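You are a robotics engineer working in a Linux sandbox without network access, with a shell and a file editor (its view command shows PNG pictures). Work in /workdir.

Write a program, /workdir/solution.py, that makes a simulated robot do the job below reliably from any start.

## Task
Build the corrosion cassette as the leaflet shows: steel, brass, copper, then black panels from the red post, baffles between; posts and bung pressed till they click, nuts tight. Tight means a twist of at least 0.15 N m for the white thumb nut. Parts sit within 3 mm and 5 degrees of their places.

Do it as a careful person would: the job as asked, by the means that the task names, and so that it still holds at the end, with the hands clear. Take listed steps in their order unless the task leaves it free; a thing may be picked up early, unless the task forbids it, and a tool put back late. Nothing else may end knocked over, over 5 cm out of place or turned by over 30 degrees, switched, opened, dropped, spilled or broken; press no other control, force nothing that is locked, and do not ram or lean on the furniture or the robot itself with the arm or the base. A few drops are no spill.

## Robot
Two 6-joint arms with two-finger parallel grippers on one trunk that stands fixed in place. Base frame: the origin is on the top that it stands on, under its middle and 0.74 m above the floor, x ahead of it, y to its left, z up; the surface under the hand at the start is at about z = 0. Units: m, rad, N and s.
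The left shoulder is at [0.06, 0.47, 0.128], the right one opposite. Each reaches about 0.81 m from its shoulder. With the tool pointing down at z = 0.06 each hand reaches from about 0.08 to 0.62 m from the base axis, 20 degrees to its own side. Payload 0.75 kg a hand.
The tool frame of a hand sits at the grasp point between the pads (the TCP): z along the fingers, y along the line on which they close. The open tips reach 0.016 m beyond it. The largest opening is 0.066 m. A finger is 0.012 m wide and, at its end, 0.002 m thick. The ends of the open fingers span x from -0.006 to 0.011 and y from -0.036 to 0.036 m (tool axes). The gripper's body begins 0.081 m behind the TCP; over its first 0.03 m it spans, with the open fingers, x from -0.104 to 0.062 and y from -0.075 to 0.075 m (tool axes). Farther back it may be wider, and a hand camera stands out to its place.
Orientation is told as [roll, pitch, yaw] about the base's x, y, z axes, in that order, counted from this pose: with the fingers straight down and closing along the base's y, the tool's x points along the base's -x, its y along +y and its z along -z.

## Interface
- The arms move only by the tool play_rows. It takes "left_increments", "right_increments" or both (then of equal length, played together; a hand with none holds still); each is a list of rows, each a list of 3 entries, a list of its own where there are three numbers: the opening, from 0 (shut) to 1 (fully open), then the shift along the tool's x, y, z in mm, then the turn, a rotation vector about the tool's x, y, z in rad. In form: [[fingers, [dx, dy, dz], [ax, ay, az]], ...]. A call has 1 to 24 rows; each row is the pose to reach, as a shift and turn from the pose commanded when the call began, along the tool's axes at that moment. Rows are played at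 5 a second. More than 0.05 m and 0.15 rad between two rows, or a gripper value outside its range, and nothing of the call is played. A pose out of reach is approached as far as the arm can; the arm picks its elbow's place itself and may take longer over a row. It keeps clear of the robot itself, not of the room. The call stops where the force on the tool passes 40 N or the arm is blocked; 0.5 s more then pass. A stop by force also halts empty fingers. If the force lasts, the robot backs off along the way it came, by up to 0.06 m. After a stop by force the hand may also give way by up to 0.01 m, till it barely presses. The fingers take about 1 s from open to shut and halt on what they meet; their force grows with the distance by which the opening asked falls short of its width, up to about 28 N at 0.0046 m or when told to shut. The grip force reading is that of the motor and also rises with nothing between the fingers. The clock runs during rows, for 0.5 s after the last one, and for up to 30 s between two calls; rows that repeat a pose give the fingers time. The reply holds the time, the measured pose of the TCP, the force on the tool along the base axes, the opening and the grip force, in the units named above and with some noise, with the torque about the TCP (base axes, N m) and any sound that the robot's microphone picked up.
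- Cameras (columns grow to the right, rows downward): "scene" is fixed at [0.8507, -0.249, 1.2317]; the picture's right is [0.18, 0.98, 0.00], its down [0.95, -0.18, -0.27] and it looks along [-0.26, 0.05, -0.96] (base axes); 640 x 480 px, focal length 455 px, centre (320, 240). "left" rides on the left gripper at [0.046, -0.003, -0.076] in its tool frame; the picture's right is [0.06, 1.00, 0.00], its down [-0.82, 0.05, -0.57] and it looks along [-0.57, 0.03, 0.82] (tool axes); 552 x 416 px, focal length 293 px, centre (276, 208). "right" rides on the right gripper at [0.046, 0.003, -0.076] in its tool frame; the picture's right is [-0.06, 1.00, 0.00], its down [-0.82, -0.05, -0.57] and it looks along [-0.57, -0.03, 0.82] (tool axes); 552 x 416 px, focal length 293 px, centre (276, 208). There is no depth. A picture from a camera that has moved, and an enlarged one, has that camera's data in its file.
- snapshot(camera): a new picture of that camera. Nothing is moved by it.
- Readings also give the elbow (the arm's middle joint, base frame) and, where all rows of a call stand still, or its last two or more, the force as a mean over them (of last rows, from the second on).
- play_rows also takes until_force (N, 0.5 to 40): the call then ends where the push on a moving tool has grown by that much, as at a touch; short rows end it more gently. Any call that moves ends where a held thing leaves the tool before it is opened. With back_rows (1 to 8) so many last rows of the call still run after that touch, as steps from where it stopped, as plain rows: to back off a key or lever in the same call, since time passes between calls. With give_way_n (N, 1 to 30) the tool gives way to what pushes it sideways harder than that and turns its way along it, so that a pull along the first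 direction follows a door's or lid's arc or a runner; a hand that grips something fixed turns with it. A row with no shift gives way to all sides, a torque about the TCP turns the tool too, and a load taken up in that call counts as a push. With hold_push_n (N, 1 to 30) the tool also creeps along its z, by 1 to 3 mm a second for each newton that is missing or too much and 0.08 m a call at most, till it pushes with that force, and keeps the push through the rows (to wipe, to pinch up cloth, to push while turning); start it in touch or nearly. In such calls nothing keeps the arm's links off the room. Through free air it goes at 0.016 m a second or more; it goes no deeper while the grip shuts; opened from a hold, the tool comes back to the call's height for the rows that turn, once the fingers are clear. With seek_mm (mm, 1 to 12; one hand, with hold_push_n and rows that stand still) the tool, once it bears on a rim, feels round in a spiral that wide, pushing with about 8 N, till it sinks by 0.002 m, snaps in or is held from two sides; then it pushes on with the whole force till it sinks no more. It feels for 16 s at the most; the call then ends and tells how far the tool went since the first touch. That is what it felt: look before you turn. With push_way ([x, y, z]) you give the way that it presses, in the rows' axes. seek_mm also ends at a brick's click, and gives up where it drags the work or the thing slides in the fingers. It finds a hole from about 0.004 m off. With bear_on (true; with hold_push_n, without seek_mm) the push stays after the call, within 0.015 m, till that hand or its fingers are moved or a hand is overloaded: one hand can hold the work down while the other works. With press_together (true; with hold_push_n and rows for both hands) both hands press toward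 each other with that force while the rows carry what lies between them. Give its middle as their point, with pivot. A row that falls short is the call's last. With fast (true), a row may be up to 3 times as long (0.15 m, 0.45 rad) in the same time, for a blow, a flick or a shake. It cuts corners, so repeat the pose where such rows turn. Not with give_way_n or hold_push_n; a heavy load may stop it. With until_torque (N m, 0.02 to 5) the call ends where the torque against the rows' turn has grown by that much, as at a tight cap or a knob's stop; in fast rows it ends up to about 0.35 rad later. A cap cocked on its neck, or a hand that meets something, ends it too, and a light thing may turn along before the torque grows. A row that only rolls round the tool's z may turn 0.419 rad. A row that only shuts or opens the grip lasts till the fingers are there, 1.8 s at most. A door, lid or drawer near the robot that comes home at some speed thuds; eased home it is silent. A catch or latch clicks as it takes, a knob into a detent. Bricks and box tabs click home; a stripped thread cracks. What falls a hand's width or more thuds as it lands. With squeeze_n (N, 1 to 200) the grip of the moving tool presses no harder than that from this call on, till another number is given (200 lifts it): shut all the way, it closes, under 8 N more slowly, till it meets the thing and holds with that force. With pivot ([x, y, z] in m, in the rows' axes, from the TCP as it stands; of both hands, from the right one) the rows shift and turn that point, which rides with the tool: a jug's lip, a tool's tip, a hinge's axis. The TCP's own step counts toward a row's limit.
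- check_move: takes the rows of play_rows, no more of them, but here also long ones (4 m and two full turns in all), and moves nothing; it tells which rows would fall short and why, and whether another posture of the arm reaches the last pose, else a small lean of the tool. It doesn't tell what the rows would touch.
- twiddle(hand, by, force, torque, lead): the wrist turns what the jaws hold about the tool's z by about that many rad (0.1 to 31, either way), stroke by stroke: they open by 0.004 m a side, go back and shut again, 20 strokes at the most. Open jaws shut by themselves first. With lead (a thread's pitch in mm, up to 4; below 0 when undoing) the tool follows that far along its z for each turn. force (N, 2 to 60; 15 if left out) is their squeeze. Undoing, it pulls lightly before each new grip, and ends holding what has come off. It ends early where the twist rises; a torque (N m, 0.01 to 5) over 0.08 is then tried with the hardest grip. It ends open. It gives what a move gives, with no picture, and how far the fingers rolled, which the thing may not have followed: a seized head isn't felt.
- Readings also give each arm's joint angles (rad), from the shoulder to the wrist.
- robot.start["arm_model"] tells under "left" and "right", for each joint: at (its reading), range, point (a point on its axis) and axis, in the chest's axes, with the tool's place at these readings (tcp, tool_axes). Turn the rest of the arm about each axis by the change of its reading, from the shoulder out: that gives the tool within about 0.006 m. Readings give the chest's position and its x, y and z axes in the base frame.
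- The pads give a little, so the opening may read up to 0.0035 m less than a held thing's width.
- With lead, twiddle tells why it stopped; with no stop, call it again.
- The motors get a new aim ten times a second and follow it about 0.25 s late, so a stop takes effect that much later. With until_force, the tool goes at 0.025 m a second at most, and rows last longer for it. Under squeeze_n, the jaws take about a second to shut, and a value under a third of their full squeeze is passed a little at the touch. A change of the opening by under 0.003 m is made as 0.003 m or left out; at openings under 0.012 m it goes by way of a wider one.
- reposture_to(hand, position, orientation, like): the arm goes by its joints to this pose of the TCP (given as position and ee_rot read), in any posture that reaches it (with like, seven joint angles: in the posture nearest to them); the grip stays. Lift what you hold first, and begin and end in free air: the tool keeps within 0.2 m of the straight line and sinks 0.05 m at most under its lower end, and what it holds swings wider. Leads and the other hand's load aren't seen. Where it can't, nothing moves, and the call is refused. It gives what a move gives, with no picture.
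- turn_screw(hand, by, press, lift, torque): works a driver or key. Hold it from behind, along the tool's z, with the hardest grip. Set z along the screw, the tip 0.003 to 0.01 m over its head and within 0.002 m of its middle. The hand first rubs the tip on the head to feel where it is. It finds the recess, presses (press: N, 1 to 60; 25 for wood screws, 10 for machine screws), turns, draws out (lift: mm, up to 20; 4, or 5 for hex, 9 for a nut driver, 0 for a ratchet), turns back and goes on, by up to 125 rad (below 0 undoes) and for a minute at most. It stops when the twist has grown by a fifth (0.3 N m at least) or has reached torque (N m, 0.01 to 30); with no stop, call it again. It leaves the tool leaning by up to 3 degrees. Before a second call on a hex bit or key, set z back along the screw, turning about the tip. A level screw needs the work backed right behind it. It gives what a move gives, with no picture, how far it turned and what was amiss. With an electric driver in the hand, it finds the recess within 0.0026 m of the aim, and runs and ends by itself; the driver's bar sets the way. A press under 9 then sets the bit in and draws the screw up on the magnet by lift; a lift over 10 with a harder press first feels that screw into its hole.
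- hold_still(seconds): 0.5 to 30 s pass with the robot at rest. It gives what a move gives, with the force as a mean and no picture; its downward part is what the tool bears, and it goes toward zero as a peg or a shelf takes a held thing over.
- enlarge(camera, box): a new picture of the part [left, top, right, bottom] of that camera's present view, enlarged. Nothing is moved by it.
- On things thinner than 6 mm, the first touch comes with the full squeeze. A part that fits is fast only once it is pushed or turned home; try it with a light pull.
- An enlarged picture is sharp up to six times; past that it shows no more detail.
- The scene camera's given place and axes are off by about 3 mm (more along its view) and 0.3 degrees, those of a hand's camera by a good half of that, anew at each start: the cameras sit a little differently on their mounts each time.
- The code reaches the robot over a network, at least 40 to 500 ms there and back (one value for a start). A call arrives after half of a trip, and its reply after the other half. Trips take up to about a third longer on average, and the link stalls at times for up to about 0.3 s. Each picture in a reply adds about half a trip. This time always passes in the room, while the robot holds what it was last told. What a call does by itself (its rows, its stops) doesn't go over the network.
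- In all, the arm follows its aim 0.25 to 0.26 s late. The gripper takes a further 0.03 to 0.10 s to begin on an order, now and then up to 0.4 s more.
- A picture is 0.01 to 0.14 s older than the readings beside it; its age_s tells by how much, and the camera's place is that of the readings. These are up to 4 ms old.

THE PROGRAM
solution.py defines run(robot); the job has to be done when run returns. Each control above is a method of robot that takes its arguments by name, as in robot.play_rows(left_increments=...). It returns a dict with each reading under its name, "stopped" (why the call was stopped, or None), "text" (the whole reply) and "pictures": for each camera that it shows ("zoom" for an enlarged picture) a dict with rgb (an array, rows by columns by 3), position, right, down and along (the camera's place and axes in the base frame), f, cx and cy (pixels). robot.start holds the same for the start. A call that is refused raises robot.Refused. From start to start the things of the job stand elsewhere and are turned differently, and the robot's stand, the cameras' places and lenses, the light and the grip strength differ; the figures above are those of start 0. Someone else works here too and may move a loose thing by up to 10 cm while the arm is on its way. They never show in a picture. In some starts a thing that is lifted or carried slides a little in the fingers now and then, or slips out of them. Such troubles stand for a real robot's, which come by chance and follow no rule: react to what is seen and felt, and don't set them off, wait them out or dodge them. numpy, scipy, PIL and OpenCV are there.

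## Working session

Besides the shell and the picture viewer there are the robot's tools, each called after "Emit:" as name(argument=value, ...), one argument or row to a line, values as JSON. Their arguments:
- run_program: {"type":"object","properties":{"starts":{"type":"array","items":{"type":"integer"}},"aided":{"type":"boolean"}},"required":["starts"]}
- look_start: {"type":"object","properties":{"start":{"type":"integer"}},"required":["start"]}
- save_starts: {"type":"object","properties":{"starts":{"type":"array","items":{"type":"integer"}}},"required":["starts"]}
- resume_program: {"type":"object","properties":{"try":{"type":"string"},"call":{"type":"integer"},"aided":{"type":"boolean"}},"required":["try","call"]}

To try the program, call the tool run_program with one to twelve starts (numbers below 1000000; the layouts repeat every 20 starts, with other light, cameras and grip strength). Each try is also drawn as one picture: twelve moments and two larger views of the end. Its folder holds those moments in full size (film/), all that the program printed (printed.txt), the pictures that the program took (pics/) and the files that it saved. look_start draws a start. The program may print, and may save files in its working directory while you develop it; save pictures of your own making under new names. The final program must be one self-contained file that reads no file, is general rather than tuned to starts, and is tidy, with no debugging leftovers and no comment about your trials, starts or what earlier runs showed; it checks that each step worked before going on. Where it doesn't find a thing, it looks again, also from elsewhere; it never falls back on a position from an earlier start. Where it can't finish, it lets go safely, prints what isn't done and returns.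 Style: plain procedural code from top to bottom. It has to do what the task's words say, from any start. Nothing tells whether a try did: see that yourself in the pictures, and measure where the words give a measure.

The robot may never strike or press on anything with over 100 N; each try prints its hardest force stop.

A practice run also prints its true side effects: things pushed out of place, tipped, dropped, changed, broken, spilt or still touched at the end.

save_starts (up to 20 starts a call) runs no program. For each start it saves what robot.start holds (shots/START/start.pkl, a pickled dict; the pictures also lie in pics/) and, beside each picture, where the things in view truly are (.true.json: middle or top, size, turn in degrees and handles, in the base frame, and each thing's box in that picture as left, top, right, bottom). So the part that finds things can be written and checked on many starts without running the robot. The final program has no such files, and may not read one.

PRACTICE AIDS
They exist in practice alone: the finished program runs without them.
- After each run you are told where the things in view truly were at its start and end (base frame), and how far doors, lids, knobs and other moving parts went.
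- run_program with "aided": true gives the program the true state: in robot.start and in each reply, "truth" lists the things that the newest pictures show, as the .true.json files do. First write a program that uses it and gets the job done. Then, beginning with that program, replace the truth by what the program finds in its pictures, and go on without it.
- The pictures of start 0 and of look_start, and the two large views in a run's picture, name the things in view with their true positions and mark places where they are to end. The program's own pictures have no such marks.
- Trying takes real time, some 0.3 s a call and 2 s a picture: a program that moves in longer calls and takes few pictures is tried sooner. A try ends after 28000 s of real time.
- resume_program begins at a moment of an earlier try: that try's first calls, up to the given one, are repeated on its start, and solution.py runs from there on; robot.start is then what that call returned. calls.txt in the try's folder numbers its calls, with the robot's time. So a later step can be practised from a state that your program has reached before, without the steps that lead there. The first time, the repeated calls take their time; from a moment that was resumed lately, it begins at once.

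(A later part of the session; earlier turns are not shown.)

```bash
cd /workdir/dev; cat p6_room.py p9b_handle.py
```

```text
# ---------------------------------------------------------------- the room: what stands where, and how much space is left

GRID_CORNER, GRID_SIZE = np.array([-0.05, -0.8]), (900, 1600)
REACHES = np.array([0, 1, 2, 3, 5, 7, 10, 14, 20, 28, 38, 50, 65, 85], np.int16)
ROOM = {}
FINGER_SKINS = [np.r_[near[near[:, 2] > -20 * MM], far[far[:, 2] <= -20 * MM]]
                for near, far in ((skin(finger, 6), skin(finger, 14)) for finger in FINGERS)]
GRIPPER_SKIN = skin(GRIPPER, 17)
GRIPPER_WAKE = np.concatenate([GRIPPER_SKIN - back * MM * Z for back in (20, 45)])
GRIPPER_WAKE = GRIPPER_WAKE[gap_to(GRIPPER, GRIPPER_WAKE) > 6 * MM]
GIRTHS = np.r_[np.full(11, 0.032), np.full(4, 0.04)]


def things(but=(), held=True):
    """The shapes and frames of everything that is known to be there."""
    return [(node["form"], where(name)) for name, node in NODES.items()
            if node.get("known") and name not in but and (held or node["parent"] not in HANDS)]


def finger_things(hand, forms=FINGERS):
    return [(form, where(hand) @ frame(p=side * ARM[hand]["width"] / 2 * Y)) for form, side in zip(forms, (-1, 1))]


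def arm_things(hand):
    _, elbow, wrist, _ = chain(hand, joints(hand))
    ends = ((ARM[hand]["shoulder"], elbow), (elbow, wrist))
    return (finger_things(hand) + [(GRIPPER, where(hand))]
            + [(form, frame(swing(Z, b - a), a)) for form, (a, b) in zip(LINKS, ends)])


def map_room(but=()):
    """Draw the heights of all that stands still, and the greatest height within each of several reaches."""
    heights = np.zeros(GRID_SIZE, np.int16)
    for form, T in things(but, held=False) + [(FOOT, frame(p=ARM[hand]["shoulder"] * [1, 1, 0])) for hand in HANDS]:
        for body in form["solids"]:
            corners = (apply(T, body["corners"])[:, :2] - GRID_CORNER) / MM
            low, high = np.clip([np.floor(corners.min(0)), np.ceil(corners.max(0)) + 1], 0, GRID_SIZE).astype(int)
            cells = np.stack(np.mgrid[low[0]:high[0], low[1]:high[1]], -1) * MM + GRID_CORNER
            normals = body["planes"][:, :3] @ T[:3, :3].T + 1e-9 * Z
            limits = (normals @ T[:3, 3] - body["planes"][:, 3] - cells @ normals[:, :2].T) / normals[:, 2]
            top, bottom = limits[..., normals[:, 2] > 0].min(-1), limits[..., normals[:, 2] < 0].max(-1)
            patch = heights[low[0]:high[0], low[1]:high[1]]
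            patch[:] = np.maximum(patch, np.where(top > bottom, np.rint(top / MM), 0))
    layers = [heights]
    for reach in range(1, REACHES[-1] + 1):
        heights = cv2.dilate(heights, cv2.getStructuringElement(cv2.MORPH_RECT if reach % 2 else cv2.MORPH_CROSS, (3, 3)))
        if reach in REACHES:
            layers.append(heights)
    ROOM["relief"] = np.stack(layers, -1).reshape(-1, len(REACHES))


def relief_at(points):
    cells = np.clip(np.rint((points[..., :2] - GRID_CORNER) / MM).astype(np.int32), 0, np.subtract(GRID_SIZE, 1))
    return ROOM["relief"].take(cells[..., 0] * GRID_SIZE[1] + cells[..., 1], 0)


def room_at(points):
    """About how far each point is from all that stands still; below zero it is inside."""
    above = np.rint(points[..., 2:] / MM).astype(np.int16) - relief_at(points)
    return np.minimum(above, REACHES).max(-1) * MM


def hand_points(opening, wake=False):
    """Points on a hand, in its tool frame, and the room that each needs round it; its wake is where it comes from."""
    fingers = [points + side * min(opening, FULL_OPENING) / 2 * Y for points, side in zip(FINGER_SKINS, (-1, 1))]
    points = np.concatenate(fingers + [GRIPPER_SKIN] + [GRIPPER_WAKE] * wake)
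    return points, np.interp(points[:, 2], [-0.085, -0.055, -0.02], [10 * MM, 4 * MM, 0])


def link_points(hand, q):
    """The middles of balls, of the sizes in GIRTHS, that cover an arm's links."""
    _, elbow, wrist, axes = chain(hand, q)
    shoulder = ARM[hand]["shoulder"]
    return np.stack([shoulder + s * (elbow - shoulder) for s in np.linspace(0.4, 1, 5)]
                    + [elbow + side * 0.027 * axes[2] for side in (-1, 1)]
                    + [elbow + s * (wrist - elbow) for s in np.linspace(0.125, 1, 8)], -2)


def link_room(links):
    above = (links[..., 2:] / MM - relief_at(links)).clip(0, REACHES[-1])
    return (np.hypot(above, 0.87 * REACHES).min(-1) * MM - GIRTHS).min(-1, initial=1)


def load_points(hand):
    """The same as hand_points for the hand as it is now, with what it holds."""
    points, needs = hand_points(max(ARM[hand]["width"], ARM[hand]["opening"]))
    if ARM[hand]["holds"]:
        node = NODES[ARM[hand]["holds"]]
        more = apply(node["T"], node["kind"]["skin"])
        points, needs = np.r_[points, more], np.r_[needs, np.zeros(len(more))]
    return points, needs


def room_for(hand, q, alone=False):
    """The least room round an arm and its load, the other arm included, at each set of joint angles."""
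    points, needs = load_points(hand)
    links, other = link_points(hand, q), OTHER[hand]
    points = apply(tool_at(hand, q), points)
    room = np.concatenate([np.minimum(room_at(points), 0.78 - np.abs(points[..., 1])), np.ones(links.shape[:-1])], -1)
    points = np.concatenate([points, links], -2)
    for cloud, radius in () if alone else ((apply(where(other), load_points(other)[0]), 3 * MM),
                                           (link_points(other, joints(other)), 0.04)):
        near = ((points > cloud.min(0) - 0.11) & (points < cloud.max(0) + 0.11)).all(-1)
        room[near] = np.minimum(room[near], cKDTree(cloud).query(points[near], distance_upper_bound=radius + 0.07)[0] - radius)
    return np.minimum((room - np.r_[needs, GIRTHS]).min(-1), link_room(links))


# ---------------------------------------------------------------- handling parts

FIXTURES = ("base", "board", "rack")
PADS = np.array([3, 0, 12]) * MM


def in_tool_axes(name, millimetres, degrees):
    """A doubt about a held part that is given at the pads, along the tool's axes."""
    carry = adjoint(inv(NODES[name]["T"]) @ frame(p=PADS))
    return carry @ doubt(np.array(millimetres), np.array(degrees)) @ carry.T


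def may_have_slid(name):
    """How far off a thing is looked for. A held one slides only along the pads, a large one only along the table."""
    node = NODES[name]
    if node["parent"] in HANDS:
        return in_tool_axes(name, [8, 1, 8], [4, 15, 2])
    if name in FIXTURES:
        return upright_doubt(where(name), [8, 8, 0], [0, 0, 3])
    return doubt(0, 0) if node.get("done") else doubt(4, 7) if "place" in node else doubt(10, 12)


def after_contact(name):
    """A touch may have shifted a thing a little on the table, or in the fingers."""
    held = NODES[name]["parent"] in HANDS
    loosen(name, in_tool_axes(name, [1, 0.3, 1], [2, 2, 1]) if held else upright_doubt(where(name), [0.6, 0.6, 0], [0, 0, 0.25]))


def hold(hand, name, grip, width):
    """Note a part as held. The pads centre it and square it; along them it stays as it was met."""
    met = step_of(inv(where(hand)) @ where(name) @ grip) * [1, 0, 1, 0, 1, 0]
    for arm in ARM.values():
        arm["holds"] = None if arm["holds"] == name else arm["holds"]
    set_node(name, frame_of(met) @ inv(grip), np.zeros((6, 6)), hand, width=width, known=True)
    loosen(name, in_tool_axes(name, [1.2, 0.5, 1.2], [2.5, 2.5, 1.5]))
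    ARM[hand]["holds"] = name


def let_go(hand, parent, gap):
    name, ARM[hand]["holds"] = ARM[hand]["holds"], None
    set_fingers(hand, NODES[name]["width"] + gap)
    attach(name, parent)
    loosen(name, doubt(1.5, 2.5))


def lift(hand):
    play(hand, line_to(hand, moved(where(hand), 0.035 * Z), 6 * MM), free=False)


def back_off(hand):
    """Draw a hand back along its fingers, or more steeply if something stands behind it, till they can open and shut freely."""
    span = patch([3], range(-33, 34, 3), [14])
    for _ in range(3):
        back = -0.045 * where(hand)[:3, 2]
        ways = [line_to(hand, moved(where(hand), back + share * (0.045 * Z - back))) for share in (0, 0.4, 0.8)]
        rooms = [min(room_at(apply(tool_at(hand, way), GRIPPER_SKIN)).min(), 10 * MM) for way in ways]
        play(hand, ways[np.argmax(rooms)], free=False)
        if room_at(apply(where(hand), span)).min() > 0:
            break


def look(camera, names, points, confirmed=()):
    """Take a picture of some points and measure some things in it; tells of each whether it is there.

    What another camera has just confirmed is looked for farther off only if it does not fit at all."""
    view = picture_of(camera, points)
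    return [name in confirmed and measure(name, view) or measure(name, view, stray=may_have_slid(name)) for name in names]


def measure_fixtures(view, least=None):
    """Measure the base and the boards in a picture; tells which of them are not where they should be."""
    return [name for name in FIXTURES if is_known(name) and measure(name, view, least, may_have_slid(name)) is False]


def check_fixtures():
    """Close up, one slot looks like the next; so see from above that nobody has moved the base or a board."""
    gone = measure_fixtures(picture_of("scene", np.concatenate([corners_of(name) for name in FIXTURES]), 0), 0.45)
    if gone:
        raise Trouble(f"the {gone[0]} has been moved")


def find_roll(name, view):
    """A post that has fallen may have rolled any way; its square peg tells."""
    screens, spread = screens_for(view["camera"], [name]), doubt(0.3, [0.4, 0.4, 8])
    fits = [fit([refresh(view)], [(POST, np.eye(4))], where(name) @ frame(turn(Z, roll)), spread, screens, most=2000)
            for roll in range(-30, 46, 15)]
    found = max(fits, key=lambda entry: entry[3] * (entry[2] - 0.6))[0]
    NODES[name]["T"] = NODES[name]["T"] @ frame(turn(Z, heading((inv(where(name)) @ found)[:3, 0])))


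def rule_out_lookalikes(name, view):
    """From afar a loose part may be mistaken for itself turned over or, if it is a rail, moved along by some teeth."""
    kind, T = NODES[name]["kind"], where(name)
    others = [frame(turn(axis, 180), kind["middle"]) @ frame(p=-kind["middle"]) for axis in (X, Y, Z)]
    others = [] if kind is KINDS["panel"] or kind is KINDS["tag"] else others[:1] if len(kind["turns"]) > 1 else others
    others += [shift(x, 0, 0) for x in SLOTS if x and kind is KINDS["rail"]]
    screens, spread, fits = screens_for(view["camera"], [name]), doubt(2.5, np.clip(0.2 / kind["size"], 1.5, 8)), []
    for other in [np.eye(4)] + others:
        found, _, share, count = fit([refresh(view)], [(kind["form"], np.eye(4))], T @ other, spread, screens, most=1500)
        fits.append((count * (share - 0.6) * (1 if fits else 1.08) - 10 * bool(fits), found))
    best = max(range(len(fits)), key=lambda k: fits[k][0])
    if best and fits[best][0] > 0:
        set_node(name, fits[best][1], spread)
        measure(name, view)


def close_in(hand, name, grip, width):
    """Come up to a part, look at it, put the fingers round it and shut them. False if it lies otherwise than planned."""
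    node, planned = NODES[name], where(name) @ grip
    ARM[hand]["opening"] = min(FULL_OPENING, width + 36 * MM)
    travel(hand, joints_to(hand, planned @ STANDOFF), node["parent"] not in HANDS)
    check_fixtures()
    view = picture_of(hand, np.r_[corners_of(name), apply(planned, patch((-30, 30), (-30, 30), [15]))])
    measure_fixtures(view)
    seen = measure(name, view, stray=may_have_slid(name) + doubt(2, 1))
    if node["parent"] is None:
        rule_out_lookalikes(name, view)
        seen = seen or measure(name, view)
        if node["kind"] is KINDS["post"] and where(name)[2, 2] < 0.7:
            find_roll(name, view)
    if not seen:
        node["known"] = node["parent"] in HANDS
        raise Trouble(f"the {name} is not where it was")
    off = step_of(inv(planned) @ where(name) @ grip)
    if np.linalg.norm(off[:3]) > 9 * MM or np.linalg.norm(off[3:]) > 0.2:
        return False
    ARM[hand]["opening"] = min(FULL_OPENING, width + GAPE)
    stages = ((shift(0, 0, -28), 2 * MM), (np.eye(4), 1 * MM))
    if all(settle(hand, where(name) @ grip @ back, within, 4) < 5.5 * MM for back, within in stages):
        set_fingers(hand, 0)
        if grips_well(hand, width):
            return True
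        set_fingers(hand, width + GAPE)
    back_off(hand)
    raise Trouble(f"the {hand} hand has missed the {name}")


def check_hold(name):
    """See how a part sits in its hand."""
    loosen(name, in_tool_axes(name, [1, 0.2, 1], [1, 2, 0.5]))
    return look(NODES[name]["parent"], [name], corners_of(name))[0]


def take(hand, name, grip, width, skew):
    """Take up a part and lift it clear."""
    support = NODES[name]["parent"]
    if close_in(hand, name, grip @ skew, width):
        NODES[name]["source"] = where(name)
        hold(hand, name, grip, width)
        lift(hand)
        if support:
            after_contact(support)
        elif NODES[name]["kind"] is KINDS["post"]:
            loosen(name, doubt(0, [0, 0, 7]))
        check_hold(name)


def hand_over(name, grips):
    """Pass a part to the other hand, in the first of the grips for which the arms can meet."""
    giver = NODES[name]["parent"]
    taker = OTHER[giver]
    for grip, width in grips:
        posture = meeting(name, grip)
        if posture is not None:
            break
    else:
        raise Trouble("the hands cannot meet")
    travel(giver, posture)
    before = NODES[name]["T"]
    check_hold(name)
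    if not has_slid(name, before) and close_in(taker, name, grip, width):
        gap = NODES[name]["width"] + GAPE
        ARM[giver]["holds"] = None
        set_fingers(giver, gap)
        hold(taker, name, grip, width)
        back_off(giver)
        check_hold(name)


def turned_by(name, T):
    """By how many degrees a frame turns a part; a round one may spin freely."""
    return angle(T[:3, 2], Z) if len(NODES[name]["kind"]["turns"]) > 4 else np.degrees(np.linalg.norm(rotvec(T[:3, :3])))


def has_slid(name, before):
    """Whether a held part sits so differently in its hand that the plan for it no longer stands."""
    pads = apply(inv(before), PADS) - apply(inv(NODES[name]["T"]), PADS)
    return np.linalg.norm(pads) > 4 * MM or turned_by(name, inv(before) @ NODES[name]["T"]) > 7


def tool_for(name, T):
    """The tool frame that brings a held part to T."""
    return T @ inv(NODES[name]["T"])


def set_down(name, spot):
    """Put a part down for a while."""
    hand, before = NODES[name]["parent"], NODES[name]["T"]
    travel(hand, joints_to(hand, tool_for(name, moved(spot, 0.03 * Z))))
    check_hold(name)
    if has_slid(name, before):
        return
    settle(hand, tool_for(name, moved(spot, 6 * MM * Z)), 2 * MM)
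    play(hand, line_to(hand, tool_for(name, moved(spot, -1.5 * MM * Z)), 3 * MM), free=False)
    let_go(hand, None, GAPE)
    back_off(hand)
    view = picture_of(hand, np.r_[corners_of(name), apply(spot, patch((-30, 30), (-30, 30), (-30, 30)))])
    measure_fixtures(view)
    if not measure(name, view, stray=may_have_slid(name)):
        raise Trouble(f"the {name} has not stayed where it was put")


# ---------------------------------------------------------------- putting parts in their places

def seat_points(name, goal):
    """Points on the lower end of a held part, and points round the mouth of its place."""
    kind = NODES[name]["kind"]
    low = kind["skin"][kind["skin"][:, 2] < kind["skin"][:, 2].min() + 22 * MM]
    low = low[RANDOM.permutation(len(low))[:40]]
    mouth = apply(where("base") @ goal, low * [1, 1, 0] + (low[:, 2].min() + kind["depth"] + 2 * MM) * Z)
    return apply(where(name), low), mouth


def watch(name, goal, hands):
    """See from the hands how a part stands against its place, and from above too if they leave a doubt."""
    points = np.r_[corners_of(name), seat_points(name, goal)[1], apply(where("base") @ goal, patch((-35, 35), (-35, 35), [0]))]
    names, confirmed = ["base"] + ["keeper"] * (NODES[name]["kind"] is KINDS["nut"]) + [name], set()
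    for camera in (*hands, "scene"):
        unsure = len(confirmed) < len(names) or np.trace(spread_against(name, "base")[:3, :3]) > (0.8 * MM) ** 2
        if unsure or camera in hands:
            confirmed |= {thing for thing, there in zip(names, look(camera, names, points, confirmed)) if there}
    if not confirmed - {name}:
        raise Trouble("the base is not where it should be")
    if name not in confirmed:
        raise Trouble(f"the {name} is not where it should be")


def offset_of(name, goal):
    """How far a part's middle is from its place, along the axes of that place, and by how many degrees it is off."""
    middle, T = NODES[name]["kind"]["middle"], inv(where("base") @ goal) @ where(name)
    return apply(T, middle) - middle, turned_by(name, T)


def bear_down(hand, name, forces):
    """Push a part straight down, harder and harder, till it clicks. If it leans, its top is drawn upright."""
    aim, start, clicks = where(hand), where(hand)[:3, 3], LINK["clicks"]
    lean, held = lean_for(hand, where(name)[:3, 3], -Z), ARM[hand]["holds"]
    for force in forces:
        if NODES[name]["kind"]["clicks"] and (held or force == forces[0]):
            lever = (apply(where(hand), PADS) - where(name)[:3, 3])[2] + 3 * MM
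            aim = moved(aim, np.clip(-lever * where(name)[:3, 2] * [1, 1, 0], -2 * MM, 2 * MM))
        aim[2, 3] = where(hand)[2, 3]
        stopped = play(hand, joints_to(hand, aim) + np.outer([0.85, 1, 1, 1, 1], force * lean), free=False)
        if stopped or LINK["clicks"] > clicks or np.linalg.norm(where(hand)[:3, 3] - start) > 12 * MM:
            break
        if held:
            after_contact(name)
            look(OTHER[hand], ["base", name], np.r_[corners_of(name), apply(where(name), patch((-35, 35), (-35, 35), [0]))])
    play(hand, joints(hand) + np.outer([0.5, 0, 0], force * lean), free=False)
    after_contact("base")


def lower(name, goal, aside):
    """Bring a held part down into its place, and press it if it is a push fit.

    If it stands on the rim, it is slid round a little; if it still does, it is drawn up again."""
    node = NODES[name]
    hand, kind, clicks = node["parent"], node["kind"], LINK["clicks"]
    entered = max(kind["drop"] + 2 * MM, kind["depth"] - (2.5 if kind["clicks"] or kind is KINDS["nut"] else 4) * MM)

    def above(height, beside=aside):
        return tool_for(name, moved(where("base") @ goal, beside + height * Z))

    def offset():
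        after_contact(name)
        after_contact("base")
        watch(name, goal, (OTHER[hand], hand))
        return offset_of(name, goal)[0]

    settle(hand, above(kind["depth"] + 3 * MM), 0.8 * MM)
    for height in (max(kind["depth"] - 6 * MM, 0), kind["drop"] - 1.5 * MM):
        play(hand, line_to(hand, above(height), 2.5 * MM), free=False)
        if offset_of(name, goal)[0][2] > max(height + 2.5 * MM, kind["depth"] - 4 * MM):
            break
    off = offset()
    if kind["clicks"]:
        if LINK["clicks"] == clicks and (np.linalg.norm(off[:2]) < 2 * MM or off[2] < kind["depth"] - 2 * MM):
            bear_down(hand, name, kind["pushes"])
            off = offset()
    elif off[2] > entered and np.linalg.norm(off[:2]) < 3 * MM:
        circuit = np.r_[np.zeros((2, 3)), ring_points(1.2 * MM, 0, n=10), np.zeros((2, 3))]
        play(hand, joints_to(hand, np.array([above(off[2] - 4 * MM, beside) for beside in circuit])), free=False)
        if offset_of(name, goal)[0][2] < off[2] - 2 * MM:
            play(hand, line_to(hand, above(kind["drop"] - 1.5 * MM, 0), 2.5 * MM), free=False)
            off = offset()
    node["clicked"] = LINK["clicks"] > clicks
    if node["clicked"] or off[2] < entered:
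        return True
    play(hand, line_to(hand, moved(where(hand), 8 * MM * Z), 4 * MM), free=False)
    return False


def insert(name, goal):
    """Put a held part in its place and let go of it."""
    node = NODES[name]
    hand, kind, before = node["parent"], node["kind"], node["T"]
    other = OTHER[hand]
    travel(hand, joints_to(hand, tool_for(name, moved(where("base") @ goal, (kind["depth"] + 20 * MM) * Z))))
    check_fixtures()
    loosen(name, in_tool_axes(name, [1, 0.2, 1], [1, 2, 0.5]))
    ARM[other]["opening"] = FULL_OPENING
    own = unit((where(hand + " lens")[:3, 3] - where(name)[:3, 3]) * [1, 1, 0])
    aim_camera(other, [*seat_points(name, goal), apply(where(name), kind["hull"][-40:])], max(0.15, 1.8 * kind["size"]),
               lambda ways: 4 * np.abs(ways[:, 2] - 0.62) + 1.5 * (ways @ own) ** 2, [name], 4.0)
    watch(name, goal, (other, hand))
    for attempt in range(6):
        if has_slid(name, before):
            return
        settle(hand, tool_for(name, moved(where("base") @ goal, (kind["depth"] + 5 * MM) * Z)), 1.5 * MM)
        watch(name, goal, (other, hand))
        if not has_slid(name, before) and lower(name, goal, turn(Z, 90 * attempt) @ X * MM * (attempt > 1)):
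            break
    else:
        raise Trouble(f"the {name} does not go into its place")
    fall = offset_of(name, goal)[0][2] * (node["clicked"] or not kind["clicks"])
    let_go(hand, "base", SLACK)
    node.update(T=moved(node["T"], -fall * Z), place=goal)
    loosen(name, doubt(fall / MM * Z, 0))
    map_room()
    back_off(hand)
    watch(name, goal, (other, hand))


def push_home(name, forces):
    """Push on the crown of a part that stands in its place, with the lowest corners of the fingertips.

    A push fit that leans is pushed on its high side."""
    kind = NODES[name]["kind"]
    neck = 8 * MM * (kind is KINDS["post"])
    pokes = [grip @ shift(4.5 * np.sign(grip[2, 0] - 0.1), 0, 0) for grip, _, _ in grips_at([(0, 0, 0)], [Y], 0, TILTS, beyond=0)]
    pokes = kind["crown"] @ KINDS["nut"]["turns"][:, None] @ np.array(pokes)
    map_room([name])
    leaning = 3 * (1 + pokes[..., 2, 2]) + np.abs(pokes[..., 0, 1]) * (kind is KINDS["tag"])
    costs = np.array([tool_costs(hand, where(name) @ pokes, 2.5 * neck) + leaning for hand in HANDS])
    cost, (k, *at) = least(costs + RANDOM.uniform(0, 0.3, costs.shape))
    if not np.isfinite(cost):
        raise Trouble(f"the {name} cannot be reached to push it home")
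    hand, poke = HANDS[k], pokes[tuple(at)]
    map_room()
    ARM[hand]["opening"] = FULL_OPENING / 2
    travel(hand, joints_to(hand, where(name) @ poke @ STANDOFF))
    watch(name, NODES[name]["place"], [hand])
    slant = where(name)[:3, 2] * [1, 1, 0] * (kind is KINDS["bung"])
    touch = moved(where(name) @ poke, -unit(slant) * min(4 * MM, 0.08 * np.linalg.norm(slant)))
    ARM[hand]["opening"] = 2.5 * neck
    settle(hand, moved(touch, 6 * MM * Z))
    set_fingers(hand, 0)
    clicks, high = LINK["clicks"], 0 if kind["clicks"] else offset_of(name, NODES[name]["place"])[0][2]
    play(hand, line_to(hand, moved(touch, -max(high, 1.5 * MM) * Z), 2.5 * MM), free=False)
    bear_down(hand, name, forces)
    NODES[name]["clicked"] |= LINK["clicks"] > clicks
    loosen(name, doubt(np.array([1, 1, 4]), 4))
    set_fingers(hand, 2.5 * neck)
    back_off(hand)
    set_fingers(hand, FULL_OPENING / 2)
    watch(name, NODES[name]["place"], [hand])


def is_seated(name):
    """Whether a part that was put in its place sits there as it should; if it only stands high or leans, it is pushed home."""
    node, kind = NODES[name], NODES[name]["kind"]
    for last in (False, False, False, True):
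        off, turned = offset_of(name, node["place"])
        low = off[2] < (3 if kind is KINDS["nut"] else 1.8) * MM
        if kind["clicks"] and node["clicked"]:
            if last or low and angle(where(name)[:3, 2], Z) < 3:
                return True
        elif np.linalg.norm(off[:2]) > 4 * MM or turned > 8 + 8 * kind["clicks"] or off[2] > kind["depth"] - 2.5 * MM:
            return False
        elif low and (last or not kind["clicks"]):
            return True
        if not last:
            push_home(name, (4, 8) if not kind["clicks"] else range(12, 25 if node["clicked"] else 37, 4))
    return False


def bring(names, goal):
    """Bring one of these parts to a place on the base, and tell which."""
    for _ in range(12):
        names = [name for name in names if NODES[name]["parent"] in HANDS or "place" in NODES[name]] or names
        if "place" in NODES[names[0]]:
            if is_seated(names[0]):
                return names[0]
            del NODES[names[0]]["place"]
        held = NODES[names[0]]["parent"] in HANDS
        for handing, staging, enough in ((False, False, 4.5), (True, False, 11), (True, True, np.inf)):
            map_room(names if len(names) == 1 else ())
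            plan, options = prospects(names[0], goal, handing, staging), []
            for name in names:
                map_room([name])
                options.append((best_next(name, plan, handing) if held else best_take(name, plan, staging)) + (name,))
            cost, what, *how, name = min(options, key=lambda option: option[0])
            if cost < enough:
                break
        else:
            raise Trouble(f"there is no way to handle the {names[0]}")
        map_room()
        if not held:
            take(what, name, *how)
        elif what == "hand over":
            hand_over(name, *how)
        elif what == "set down":
            set_down(name, *how)
        else:
            insert(name, goal @ how[0])
    raise Trouble(f"the {names[0]} does not get to its place")
```

```bash
cd /workdir/dev; cat p5_rows.py p6t_travel.py p9c_nuts.py p9d_run.py
```

```text
# ---------------------------------------------------------------- moving along given joint angles

FULL_OPENING = 0.066
POSTURE_SAG = np.array([1.5, 4, 4, 2, 3, 2]) * 1e-3
STIFFNESS = np.array([60, 240, 280, 38, 100, 12])
AIM_NOISE = doubt(0.55, 0.13)


class Trouble(Exception):
    """A step did not work out as planned."""


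def begin_drive(hand):
    """The aim leads each joint by a sag under its load, a friction band and a part that depends on the posture."""
    arm = ARM[hand]
    arm["lag"] = np.r_[0, -2.7, -2, -10, 0, 0, 2, 6.5, 7, 2, 2.5, 3, np.zeros(6)] * 1e-3
    spread = np.r_[np.zeros(6), 0.1, 0.6, 0.8, 6, 8, 8, 0.7, 1.5, 2, 0.7, 0.8, 0.8] * 1e-3
    arm["lag spread"] = np.diag(np.r_[spread, POSTURE_SAG] ** 2)
    lose_aim(hand)


def lose_aim(hand):
    arm = ARM[hand]
    arm["lead"] = np.zeros(6)
    arm["aim"] = tool_at(hand, arm["q"] + lag_terms(hand, arm["q"], arm["lead"]) @ arm["lag"])
    arm["lag spread"][:6], arm["lag spread"][:, :6] = 0, 0
    arm["lag spread"][:6, :6] = adjoint(arm["aim"]) @ doubt(5, 0.6) @ adjoint(arm["aim"]).T


def lag_terms(hand, q, lead):
    T, elbow, wrist, _ = chain(hand, q)
    J, load = joint_motions(hand, q), np.zeros(6)
    for weight, point, count in ((6, (ARM[hand]["shoulder"] + 2 * elbow) / 3, 2), (9, (elbow + wrist) / 2, 3),
                                 (8, apply(T, [-0.01, 0, -0.125]), 6)):
        load[:count] -= weight * J[:, :count].T @ np.r_[Z, np.cross(point, Z)]
    return np.c_[np.diag(load), np.diag(lead * (1 + 0.14 * abs(load[1]) * np.eye(6)[1])), np.eye(6)]


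def learn_lag(hand, began, free):
    """After a move: where each joint stands in its friction band and, in free air, what its lag really is."""
    arm = ARM[hand]
    q, P = arm["q"], arm["lag spread"]
    keep = np.exp(-np.linalg.norm(q - began) / 1.2) * 0.99
    arm["lag"][12:] *= keep
    P[18:] *= keep
    P[:, 18:] *= keep
    P[18:, 18:] += np.diag((1 - keep ** 2) * POSTURE_SAG ** 2)
    lag = joints_for(hand, arm["aim"]) - q
    sag = lag_terms(hand, q, np.zeros(6)) @ arm["lag"]
    band = lag_terms(hand, q, np.ones(6)) @ arm["lag"] - sag
    slid = (np.abs(q - began) > 0.003) & ((q - began) * arm["lead"] > 0)
    arm["lead"] = np.where(slid, np.sign(q - began), np.clip((lag - sag) / band, -1, 1))
    if free and q[2] > 0.25:
        back = np.linalg.inv(joint_motions(hand, q))
        H = np.c_[-back, lag_terms(hand, q, arm["lead"])]
        noise = back @ adjoint(arm["aim"])
        noise = noise @ AIM_NOISE @ noise.T + np.diag(np.where(np.abs(arm["lead"]) < 1, 1.0, 0.2) ** 2 * band ** 2)
        gain = P @ H.T @ np.linalg.inv(H @ P @ H.T + noise)
        change = gain @ (lag - H[:, 6:] @ arm["lag"])
        arm["aim"] = frame_of(change[:6]) @ arm["aim"]
        arm["lag"] += change[6:]
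        arm["lag"][6:12] = np.maximum(arm["lag"][6:12], 1e-3)
        P -= gain @ H @ P


def grips_well(hand, width):
    return max(width - 5 * MM, 0.4 * MM) < ARM[hand]["width"] < width + 1.3 * MM


def check_grips():
    """A hand whose fingers have come closer than its part is wide has lost it."""
    for hand, arm in ARM.items():
        if arm["holds"] and arm["width"] < max(0.4 * MM, 0.7 * NODES[arm["holds"]]["width"] - 3 * MM):
            name, arm["holds"] = arm["holds"], None
            attach(name, None)
            NODES[name]["known"] = False
            raise Trouble(f"the {name} has slipped out of the {hand} hand")


def play(hand, path, free=True, **options):
    """Play one row for each set of true joint angles, aiming past sag and friction. Tells why it stopped, if it did."""
    arm = ARM[hand]
    goals = list(np.array(path) - NODES[hand + " joints"]["offsets"])
    while goals:
        at, began, aim, rows = arm["q"], arm["q"], arm["aim"], []
        while goals and len(rows) < 24:
            moving = np.abs(goals[0] - at) > 0.5e-3
            arm["lead"] = np.where(moving, np.sign(goals[0] - at), arm["lead"] * bool(rows))
            at = np.where(moving, goals[0], at)
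            way = step_of(inv(aim) @ tool_at(hand, at + lag_terms(hand, at, arm["lead"]) @ arm["lag"]))
            length = max(np.linalg.norm(way[:3]) / 0.047, np.linalg.norm(way[3:]) / 0.14)
            aim = aim @ frame_of(way / np.ceil(max(length, 1)))
            goals = goals[int(length <= 1):]
            step = step_of(inv(arm["aim"]) @ aim)
            rows.append([arm["opening"] / FULL_OPENING, (step[:3] / MM).tolist(), step[3:].tolist()])
        stopped = call("play_rows", **{hand + "_increments": rows}, **options)["stopped"]
        if stopped:
            lose_aim(hand)
        else:
            arm["aim"] = aim
            learn_lag(hand, began, free and not goals)
        check_grips()
        if stopped:
            return stopped
    return None


def joints_to(hand, T):
    """The true joint angles that bring the true tool to T."""
    return joints_for(hand, T @ inv(NODES[hand]["T"]))


def in_rows(hand, corners, pace=1.0):
    """Joint angles for rows along straight joint-space lines through the corners, eased at both ends."""
    fine = np.concatenate([np.linspace(a, b, 60, endpoint=False) for a, b in zip(corners, corners[1:])] + [corners[-1:]])
    tools = tool_at(hand, fine)
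    shifts = np.linalg.norm(np.diff(tools[:, :3, 3], axis=0), axis=1) / 0.03
    turns = np.linalg.norm(rotvec(np.swapaxes(tools[:-1, :3, :3], 1, 2) @ tools[1:, :3, :3]), axis=1) / 0.1
    effort = np.r_[0, np.cumsum(np.maximum(np.maximum(shifts, turns), np.abs(np.diff(fine, axis=0)).max(1) / 0.14))] / pace
    count = int(np.ceil(effort[-1])) + 2
    steps = np.minimum(1, np.minimum(np.arange(1, count + 1) / 2.5, np.arange(count - 1, -1, -1) / 3) + 0.02)
    marks = np.cumsum(steps) / steps.sum() * effort[-1]
    return np.stack([np.interp(marks, effort, column) for column in fine.T], 1)


def line_to(hand, T, step=0.01):
    """Joint angles for rows along a straight line from where the tool is, with a row of rest at the end."""
    here = where(hand)
    way = step_of(inv(here) @ T)
    count = int(max(np.linalg.norm(way[:3]) / step, np.linalg.norm(way[3:]) / 0.08)) + 1
    return joints_to(hand, np.array([between(here, T, min(1, (k + 1) / count)) for k in range(count + 1)]))


def miss_of(hand, T):
    step = step_of(inv(where(hand)) @ T)
    return max(np.linalg.norm(step[:3]), 0.08 * np.linalg.norm(step[3:]))


def settle(hand, T, within=1.0 * MM, tries=6):
    """Go straight to T in free air and correct until the readings agree."""
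    for _ in range(tries):
        if miss_of(hand, T) < within or play(hand, line_to(hand, T)):
            break
    return miss_of(hand, T)


def lean_for(hand, point, force, torque=np.zeros(3)):
    """By how much each soft joint must be aimed past its place to bear on a point with a force and a torque."""
    return joint_motions(hand, joints(hand)).T @ np.r_[force, torque + np.cross(point, force)] / STIFFNESS


def set_fingers(hand, opening, squeeze=200):
    ARM[hand]["opening"] = float(np.clip(opening, 0, FULL_OPENING))
    row = [ARM[hand]["opening"] / FULL_OPENING, [0, 0, 0], [0, 0, 0]]
    return call("play_rows", **{hand + "_increments": [row] * 3}, squeeze_n=squeeze)


# ---------------------------------------------------------------- getting about

def strain(q):
    """What a posture costs: an elbow near straight is clumsy, and so is any joint near its end."""
    near_end = np.delete(np.minimum(q - LOWEST, HIGHEST - q), 2, -1).min(-1)
    cost = np.interp(q[..., 2], [0.33, 0.5, 0.7, 1.0], [6, 2.5, 0.8, 0]) + np.interp(near_end, [0, 0.2], [1.5, 0])
    return np.where(leeway(q) < 0, np.inf, cost)


def resting_posture(hand):
    return np.array([SIDE[hand] * 0.45, -0.3, 2.0, 0, 1.3, 0])


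def shortfall(hand, corners):
    """How much room a way through joint space lacks; little is asked for near its ends."""
    path = in_rows(hand, np.array(corners), 0.6)
    path = np.r_[[corners[0]], path]
    room = room_for(hand, path)
    gone = np.r_[0, np.cumsum(np.linalg.norm(np.diff(tool_at(hand, path)[:, :3, 3], axis=0), axis=1))]
    wanted = np.minimum(np.minimum(room[0] + 0.25 * gone, room[-1] + 0.25 * (gone[-1] - gone)) - 3 * MM, 25 * MM)
    return (wanted - room).max()


def route_to(hand, goal):
    """The shortest way with room enough: straight, lifted at either end, or drawn in on the way."""
    start, up, routes = joints(hand), np.eye(6)[1], []
    for first in (0, 0.1, 0.2, 0.35, 0.55):
        for last in (0, 0.1, 0.2, 0.35, 0.55):
            a, b = start - first * up, goal - last * up
            routes.append([start, a, b, goal])
            if first == last:
                routes += [[start, a, (a + b) / 2 + np.array([0, -1, 1, 0, 0, 0]) * tuck, b, goal] for tuck in (0.3, 0.7)]
                routes += [[start, a, np.r_[p[:k], q[k:]], b, goal] for p, q in ((a, b), (b, a)) for k in (1, 3)]
    routes = [route for route in routes if leeway(np.array(route)).min() >= min(leeway(start), leeway(goal), 0) - 0.05]
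    routes.sort(key=lambda route: np.linalg.norm(np.diff(route, axis=0) * [1, 1, 0.7, 0.3, 0.3, 0.2], axis=1).sum())
    best = (np.inf, None)
    for route in routes:
        best = min(best, (shortfall(hand, route), route), key=lambda pair: pair[0])
        if best[0] <= 0:
            break
    return best


def travel(hand, goal, make_way=True):
    """Go to a posture round everything; the other arm makes way if it has to."""
    other = OTHER[hand]
    for _ in range(3):
        if make_way and room_for(hand, goal[None], alone=True)[0] > room_for(hand, goal[None])[0] < 15 * MM:
            rest(other)
        lack, route = route_to(hand, goal)
        if lack > 5 * MM and make_way and np.abs(joints(other) - resting_posture(other)).max() > 0.1:
            rest(other)
            lack, route = route_to(hand, goal)
        if lack > 18 * MM:
            raise Trouble(f"no free way for the {hand} arm")
        if not play(hand, in_rows(hand, np.array(route))):
            return
    raise Trouble(f"the {hand} arm is held up on its way")


def rest(hand):
    if np.abs(joints(hand) - resting_posture(hand)).max() > 0.05:
        travel(hand, resting_posture(hand), False)


# ---------------------------------------------------------------- running the nuts down

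PITCH, THREAD, NUT_GAPE = 1.25 * MM, 7 * MM, 0.04
BINDS, TIGHT = 0.15, 0.22


def best_stroke(stud):
    """The hand, the grip and the first and last heading of the best long clockwise stroke round a stud."""
    kind, headings, options = KINDS["nut"], np.arange(720, -1, -10), []
    for hand in HANDS:
        for grip, cost in zip(kind["grips"][kind["grips"][:, 2, 2] < -0.45], kind["costs"][kind["grips"][:, 2, 2] < -0.45]):
            tools = stud @ frame(about(Z, np.radians(headings))) @ grip
            costs = tool_costs(hand, tools, 0.04)
            smooth = np.abs(np.diff(joints_to(hand, tools), axis=0)).max(1) < 0.45
            options += [(costs[a:b + 1].max() + 2 * cost + 30 / (b - a), hand, grip, headings[a], headings[b])
                        for a in range(36) for b in range(a + 3, a + 19) if smooth[a:b].all()]
    cost, *stroke = min(options, key=lambda option: option[0])
    if not np.isfinite(cost):
        raise Trouble("no hand can turn the nut")
    return stroke


def round_nut(name, grip, heading, sink=0.0):
    return frame(where("base")[:3, :3] @ turn(Z, heading), where(name)[:3, 3] - sink * Z) @ grip


def sweep(hand, name, grip, first, last, sink=0.0, **options):
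    """Carry a hand round the axis of a nut, from one heading to another."""
    count = int(abs(last - first) / 7.5) + 1
    shares = np.minimum(np.arange(1, count + 3) / count, 1)
    tools = np.array([round_nut(name, grip, first + s * (last - first), s * sink) for s in shares])
    return play(hand, joints_to(hand, tools), **options)


def release_nut(hand, name):
    """Open the fingers round a nut. If it has squeezed out of them, the hand is no longer where it should be."""
    lost = ARM[hand]["width"] < 20 * MM
    set_fingers(hand, NUT_GAPE)
    if lost:
        raise Trouble(f"the {name} has slipped out of the {hand} hand")


def twist_taken(hand, name, grip, heading, squeeze):
    """The twist that a nut takes in a few small turns, less what the same turns read with open fingers."""
    readings = []
    for opening in (NUT_GAPE, 0):
        settle(hand, round_nut(name, grip, heading), tries=3)
        set_fingers(hand, opening, squeeze)
        readings.append([])
        for done in range(0, 20, 4):
            sweep(hand, name, grip, heading - done, heading - done - 4, free=False)
            readings[-1].append(LINK["reply"][hand + "_wrist_torque"][2])
            if not opening and readings[1][-1] - np.median(readings[0]) > TIGHT + 0.06:
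                break
    release_nut(hand, name)
    return max(readings[1]) - np.median(readings[0])


def screw_down(name, seat):
    """Turn a nut down its stud, stroke by stroke, till it takes the twist that is asked for.

    If it binds while it still stands high, it is cocked, and a stroke back frees it."""
    set_node(name, moved(seat, offset_of(name, seat)[0][2] * Z), doubt([0.3, 0.3, 1.5], 0.5), "base")
    map_room([name])
    hand, grip, first, last = best_stroke(where("base") @ moved(seat, 2 * MM * Z))
    map_room()
    rest(OTHER[hand])
    ARM[hand]["opening"] = NUT_GAPE
    travel(hand, joints_to(hand, round_nut(name, grip, first) @ STANDOFF))
    resisted, tests, turned, twists = offset_of(name, seat)[0][2] < 2.5 * MM, 0, 0, []
    while turned < 2.2 * THREAD / PITCH * 360 and tests < 10:
        after_contact("base")
        loosen(name, doubt([0.05, 0.05, 0.4], 0.1))
        if look(hand, ["base", "keeper", name], apply(where(name), patch((-45, 45), (-45, 45), (0, 21))))[-1] is False:
            raise Trouble(f"the {name} is not on its stud")
        height = offset_of(name, seat)[0][2]
        start, end = (last, first) if resisted and height > 4 * MM else (first, last)
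        if start == first and (resisted or height < -1 * MM):
            if twist_taken(hand, name, grip, first, min(24 + 2 * tests, 30)) > TIGHT:
                return back_off(hand)
            tests += resisted
        if start == last:
            sweep(hand, name, grip, first, last)
        settle(hand, round_nut(name, grip, start), 0.9 * MM, 4)
        set_fingers(hand, 0, 24)
        sink = PITCH * (start - end) / 360 + 0.5 * MM * (height > 5 * MM)
        stopped = sweep(hand, name, grip, start, end, sink, free=False, until_torque=BINDS if start == first else 2 * TIGHT)
        twists.append(LINK["reply"][hand + "_wrist_torque"][2])
        resisted = start == first and (bool(stopped) or twists[-1] > np.median(twists) + BINDS)
        release_nut(hand, name)
        reached = first + 20 - (20 - heading((inv(round_nut(name, np.eye(4), first)) @ where(hand) @ inv(grip))[:3, 0])) % 360
        NODES[name]["T"] = moved(NODES[name]["T"], -min(max(height, 0), PITCH * (start - reached) / 360) * Z)
        turned += max(start - reached, 30)
        sweep(hand, name, grip, reached, first)
    back_off(hand)
    raise Trouble(f"the {name} does not come tight")


# ---------------------------------------------------------------- the job

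MOST_MISHAPS, PATIENCE = 7, 1500


def steps():
    """The leaflet's steps in their order: the colour and kind of each part, and its place on the base."""
    return ([("orange", "bung", shift(-80, -48, 18)), ("blue", "rail", shift(0, -24, 18)),
             ("blue", "rail", shift(0, 24, 18) @ frame(turn(Z, 180)))]
            + [(colour, "panel", shift(x, 0, 26)) for colour, x in zip(PANEL_ORDER, SLOTS)]
            + [("red", "post", shift(-148, 0, 18)), ("green", "post", shift(148, 0, 18)), ("grey", "keeper", shift(0, 0, 87))]
            + [("white", "nut", shift(x, 0, 99)) for x in (-148, 148)] + [("purple", "tag", shift(70, -52, 18))])


def parts_left(colour=None, kind=None):
    return [name for name, node in NODES.items() if node.get("colour") and not node.get("done")
            and (kind is None or node["colour"] == colour and node["kind"] is KINDS[kind])]


def do_step(colour, kind, goal):
    names = [name for name in parts_left(colour, kind) if is_known(name)]
    if not names:
        raise Trouble(f"no {colour} {kind} is to be seen")
    name = bring(names, moved(goal, THREAD * Z) if kind == "nut" else goal)
    if kind == "nut":
        screw_down(name, goal)
    seat = frame(NODES[name]["place"][:3, :3], goal[:3, 3])
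    set_node(name, seat, doubt(0.3, 0.5), "base", fast=kind in ("rail", "post"), done=True)


def draw_back():
    """Bring both arms up out of the work and to rest, with what they hold."""
    for hand in HANDS:
        if not ARM[hand]["holds"]:
            set_fingers(hand, max(ARM[hand]["opening"], ARM[hand]["width"] + SLACK))
    map_room()
    for hand in sorted(HANDS, key=lambda hand: bool(ARM[hand]["holds"])):
        if room_for(hand, joints(hand)[None])[0] < 10 * MM:
            (lift if ARM[hand]["holds"] else back_off)(hand)
        way = joints(hand) - np.outer([0, 0.2], np.eye(6)[1])
        if where(hand)[2, 3] < 0.16 and shortfall(hand, way) < 5 * MM:
            play(hand, in_rows(hand, way))
        rest(hand)


def take_stock_again():
    """After a mishap, see what has moved and find it again."""
    draw_back()
    view = survey()
    for name in filter(is_known, FIXTURES):
        after_contact(name)
        NODES[name]["known"] = measure(name, crop(view, corners_of(name)), 0.6, may_have_slid(name)) is not False
    if not find_fixtures(view) and not is_known("base"):
        raise Trouble("the base cannot be seen")
    for name in filter(is_known, parts_left()):
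        if NODES[name]["parent"] not in HANDS:
            share = 0.6 if NODES[name]["parent"] is None else 0.4
            NODES[name]["known"] = measure(name, crop(view, corners_of(name)), share) is not False
    for name in parts_left():
        if not is_known(name):
            NODES[name].pop("place", None)
            find_again(name, view)
    map_room()


def let_go_safely():
    """Lay down what the hands still hold, and leave the arms clear of the work."""
    for hand in 2 * HANDS:
        name = ARM[hand]["holds"]
        if name:
            map_room()
            spots = free_spots(dict(NODES[name]["kind"], steady=3))
            spots = spots[:, None] @ NODES[name]["kind"]["turns"]
            cost, at = least(tool_costs(hand, tool_for(name, spots), NODES[name]["width"] + GAPE))
            if np.isfinite(cost):
                set_down(name, spots[at])
    draw_back()


def parts_amiss():
    """The parts that were put in their places, but that a last look from above does not find there."""
    view = picture_of("scene", apply(where("base"), patch((-170, 170), (-64, 64), (0, 120))))
    measure_fixtures(view)
    return [f"{node['colour']} {kind}" for name, node in NODES.items() for kind in KINDS
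            if node.get("done") and node["kind"] is KINDS[kind] and measure(name, view, 0.35) is False]


def clock():
    return LINK["reply"]["time_s"]


def run(robot):
    begin(robot)
    left, mishaps, reason = steps(), 0, None
    failures = (Trouble, robot.Refused, ValueError)
    try:
        take_stock()
    except failures as trouble:
        reason, mishaps = trouble, MOST_MISHAPS
    began = clock()
    while left and mishaps < MOST_MISHAPS and clock() < began + PATIENCE:
        try:
            if mishaps:
                take_stock_again()
            do_step(*left[0])
            left, mishaps, began = left[1:], 0, clock()
        except failures as trouble:
            reason, mishaps = trouble, mishaps + 1
            for name in parts_left(*left[0][:2]):
                NODES[name]["misses"] = 0.7 * mishaps
    try:
        let_go_safely()
    except failures as trouble:
        print(f"The arms are not back at rest, as {trouble}.")
    if left:
        print(f"Stopped, as {reason}. Not done:", ", ".join(f"{colour} {kind}" for colour, kind, _ in left))
    else:
        amiss = parts_amiss()
        print("Not seen in place at the end: " + ", ".join(amiss) if amiss else "The cassette is built.")
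```

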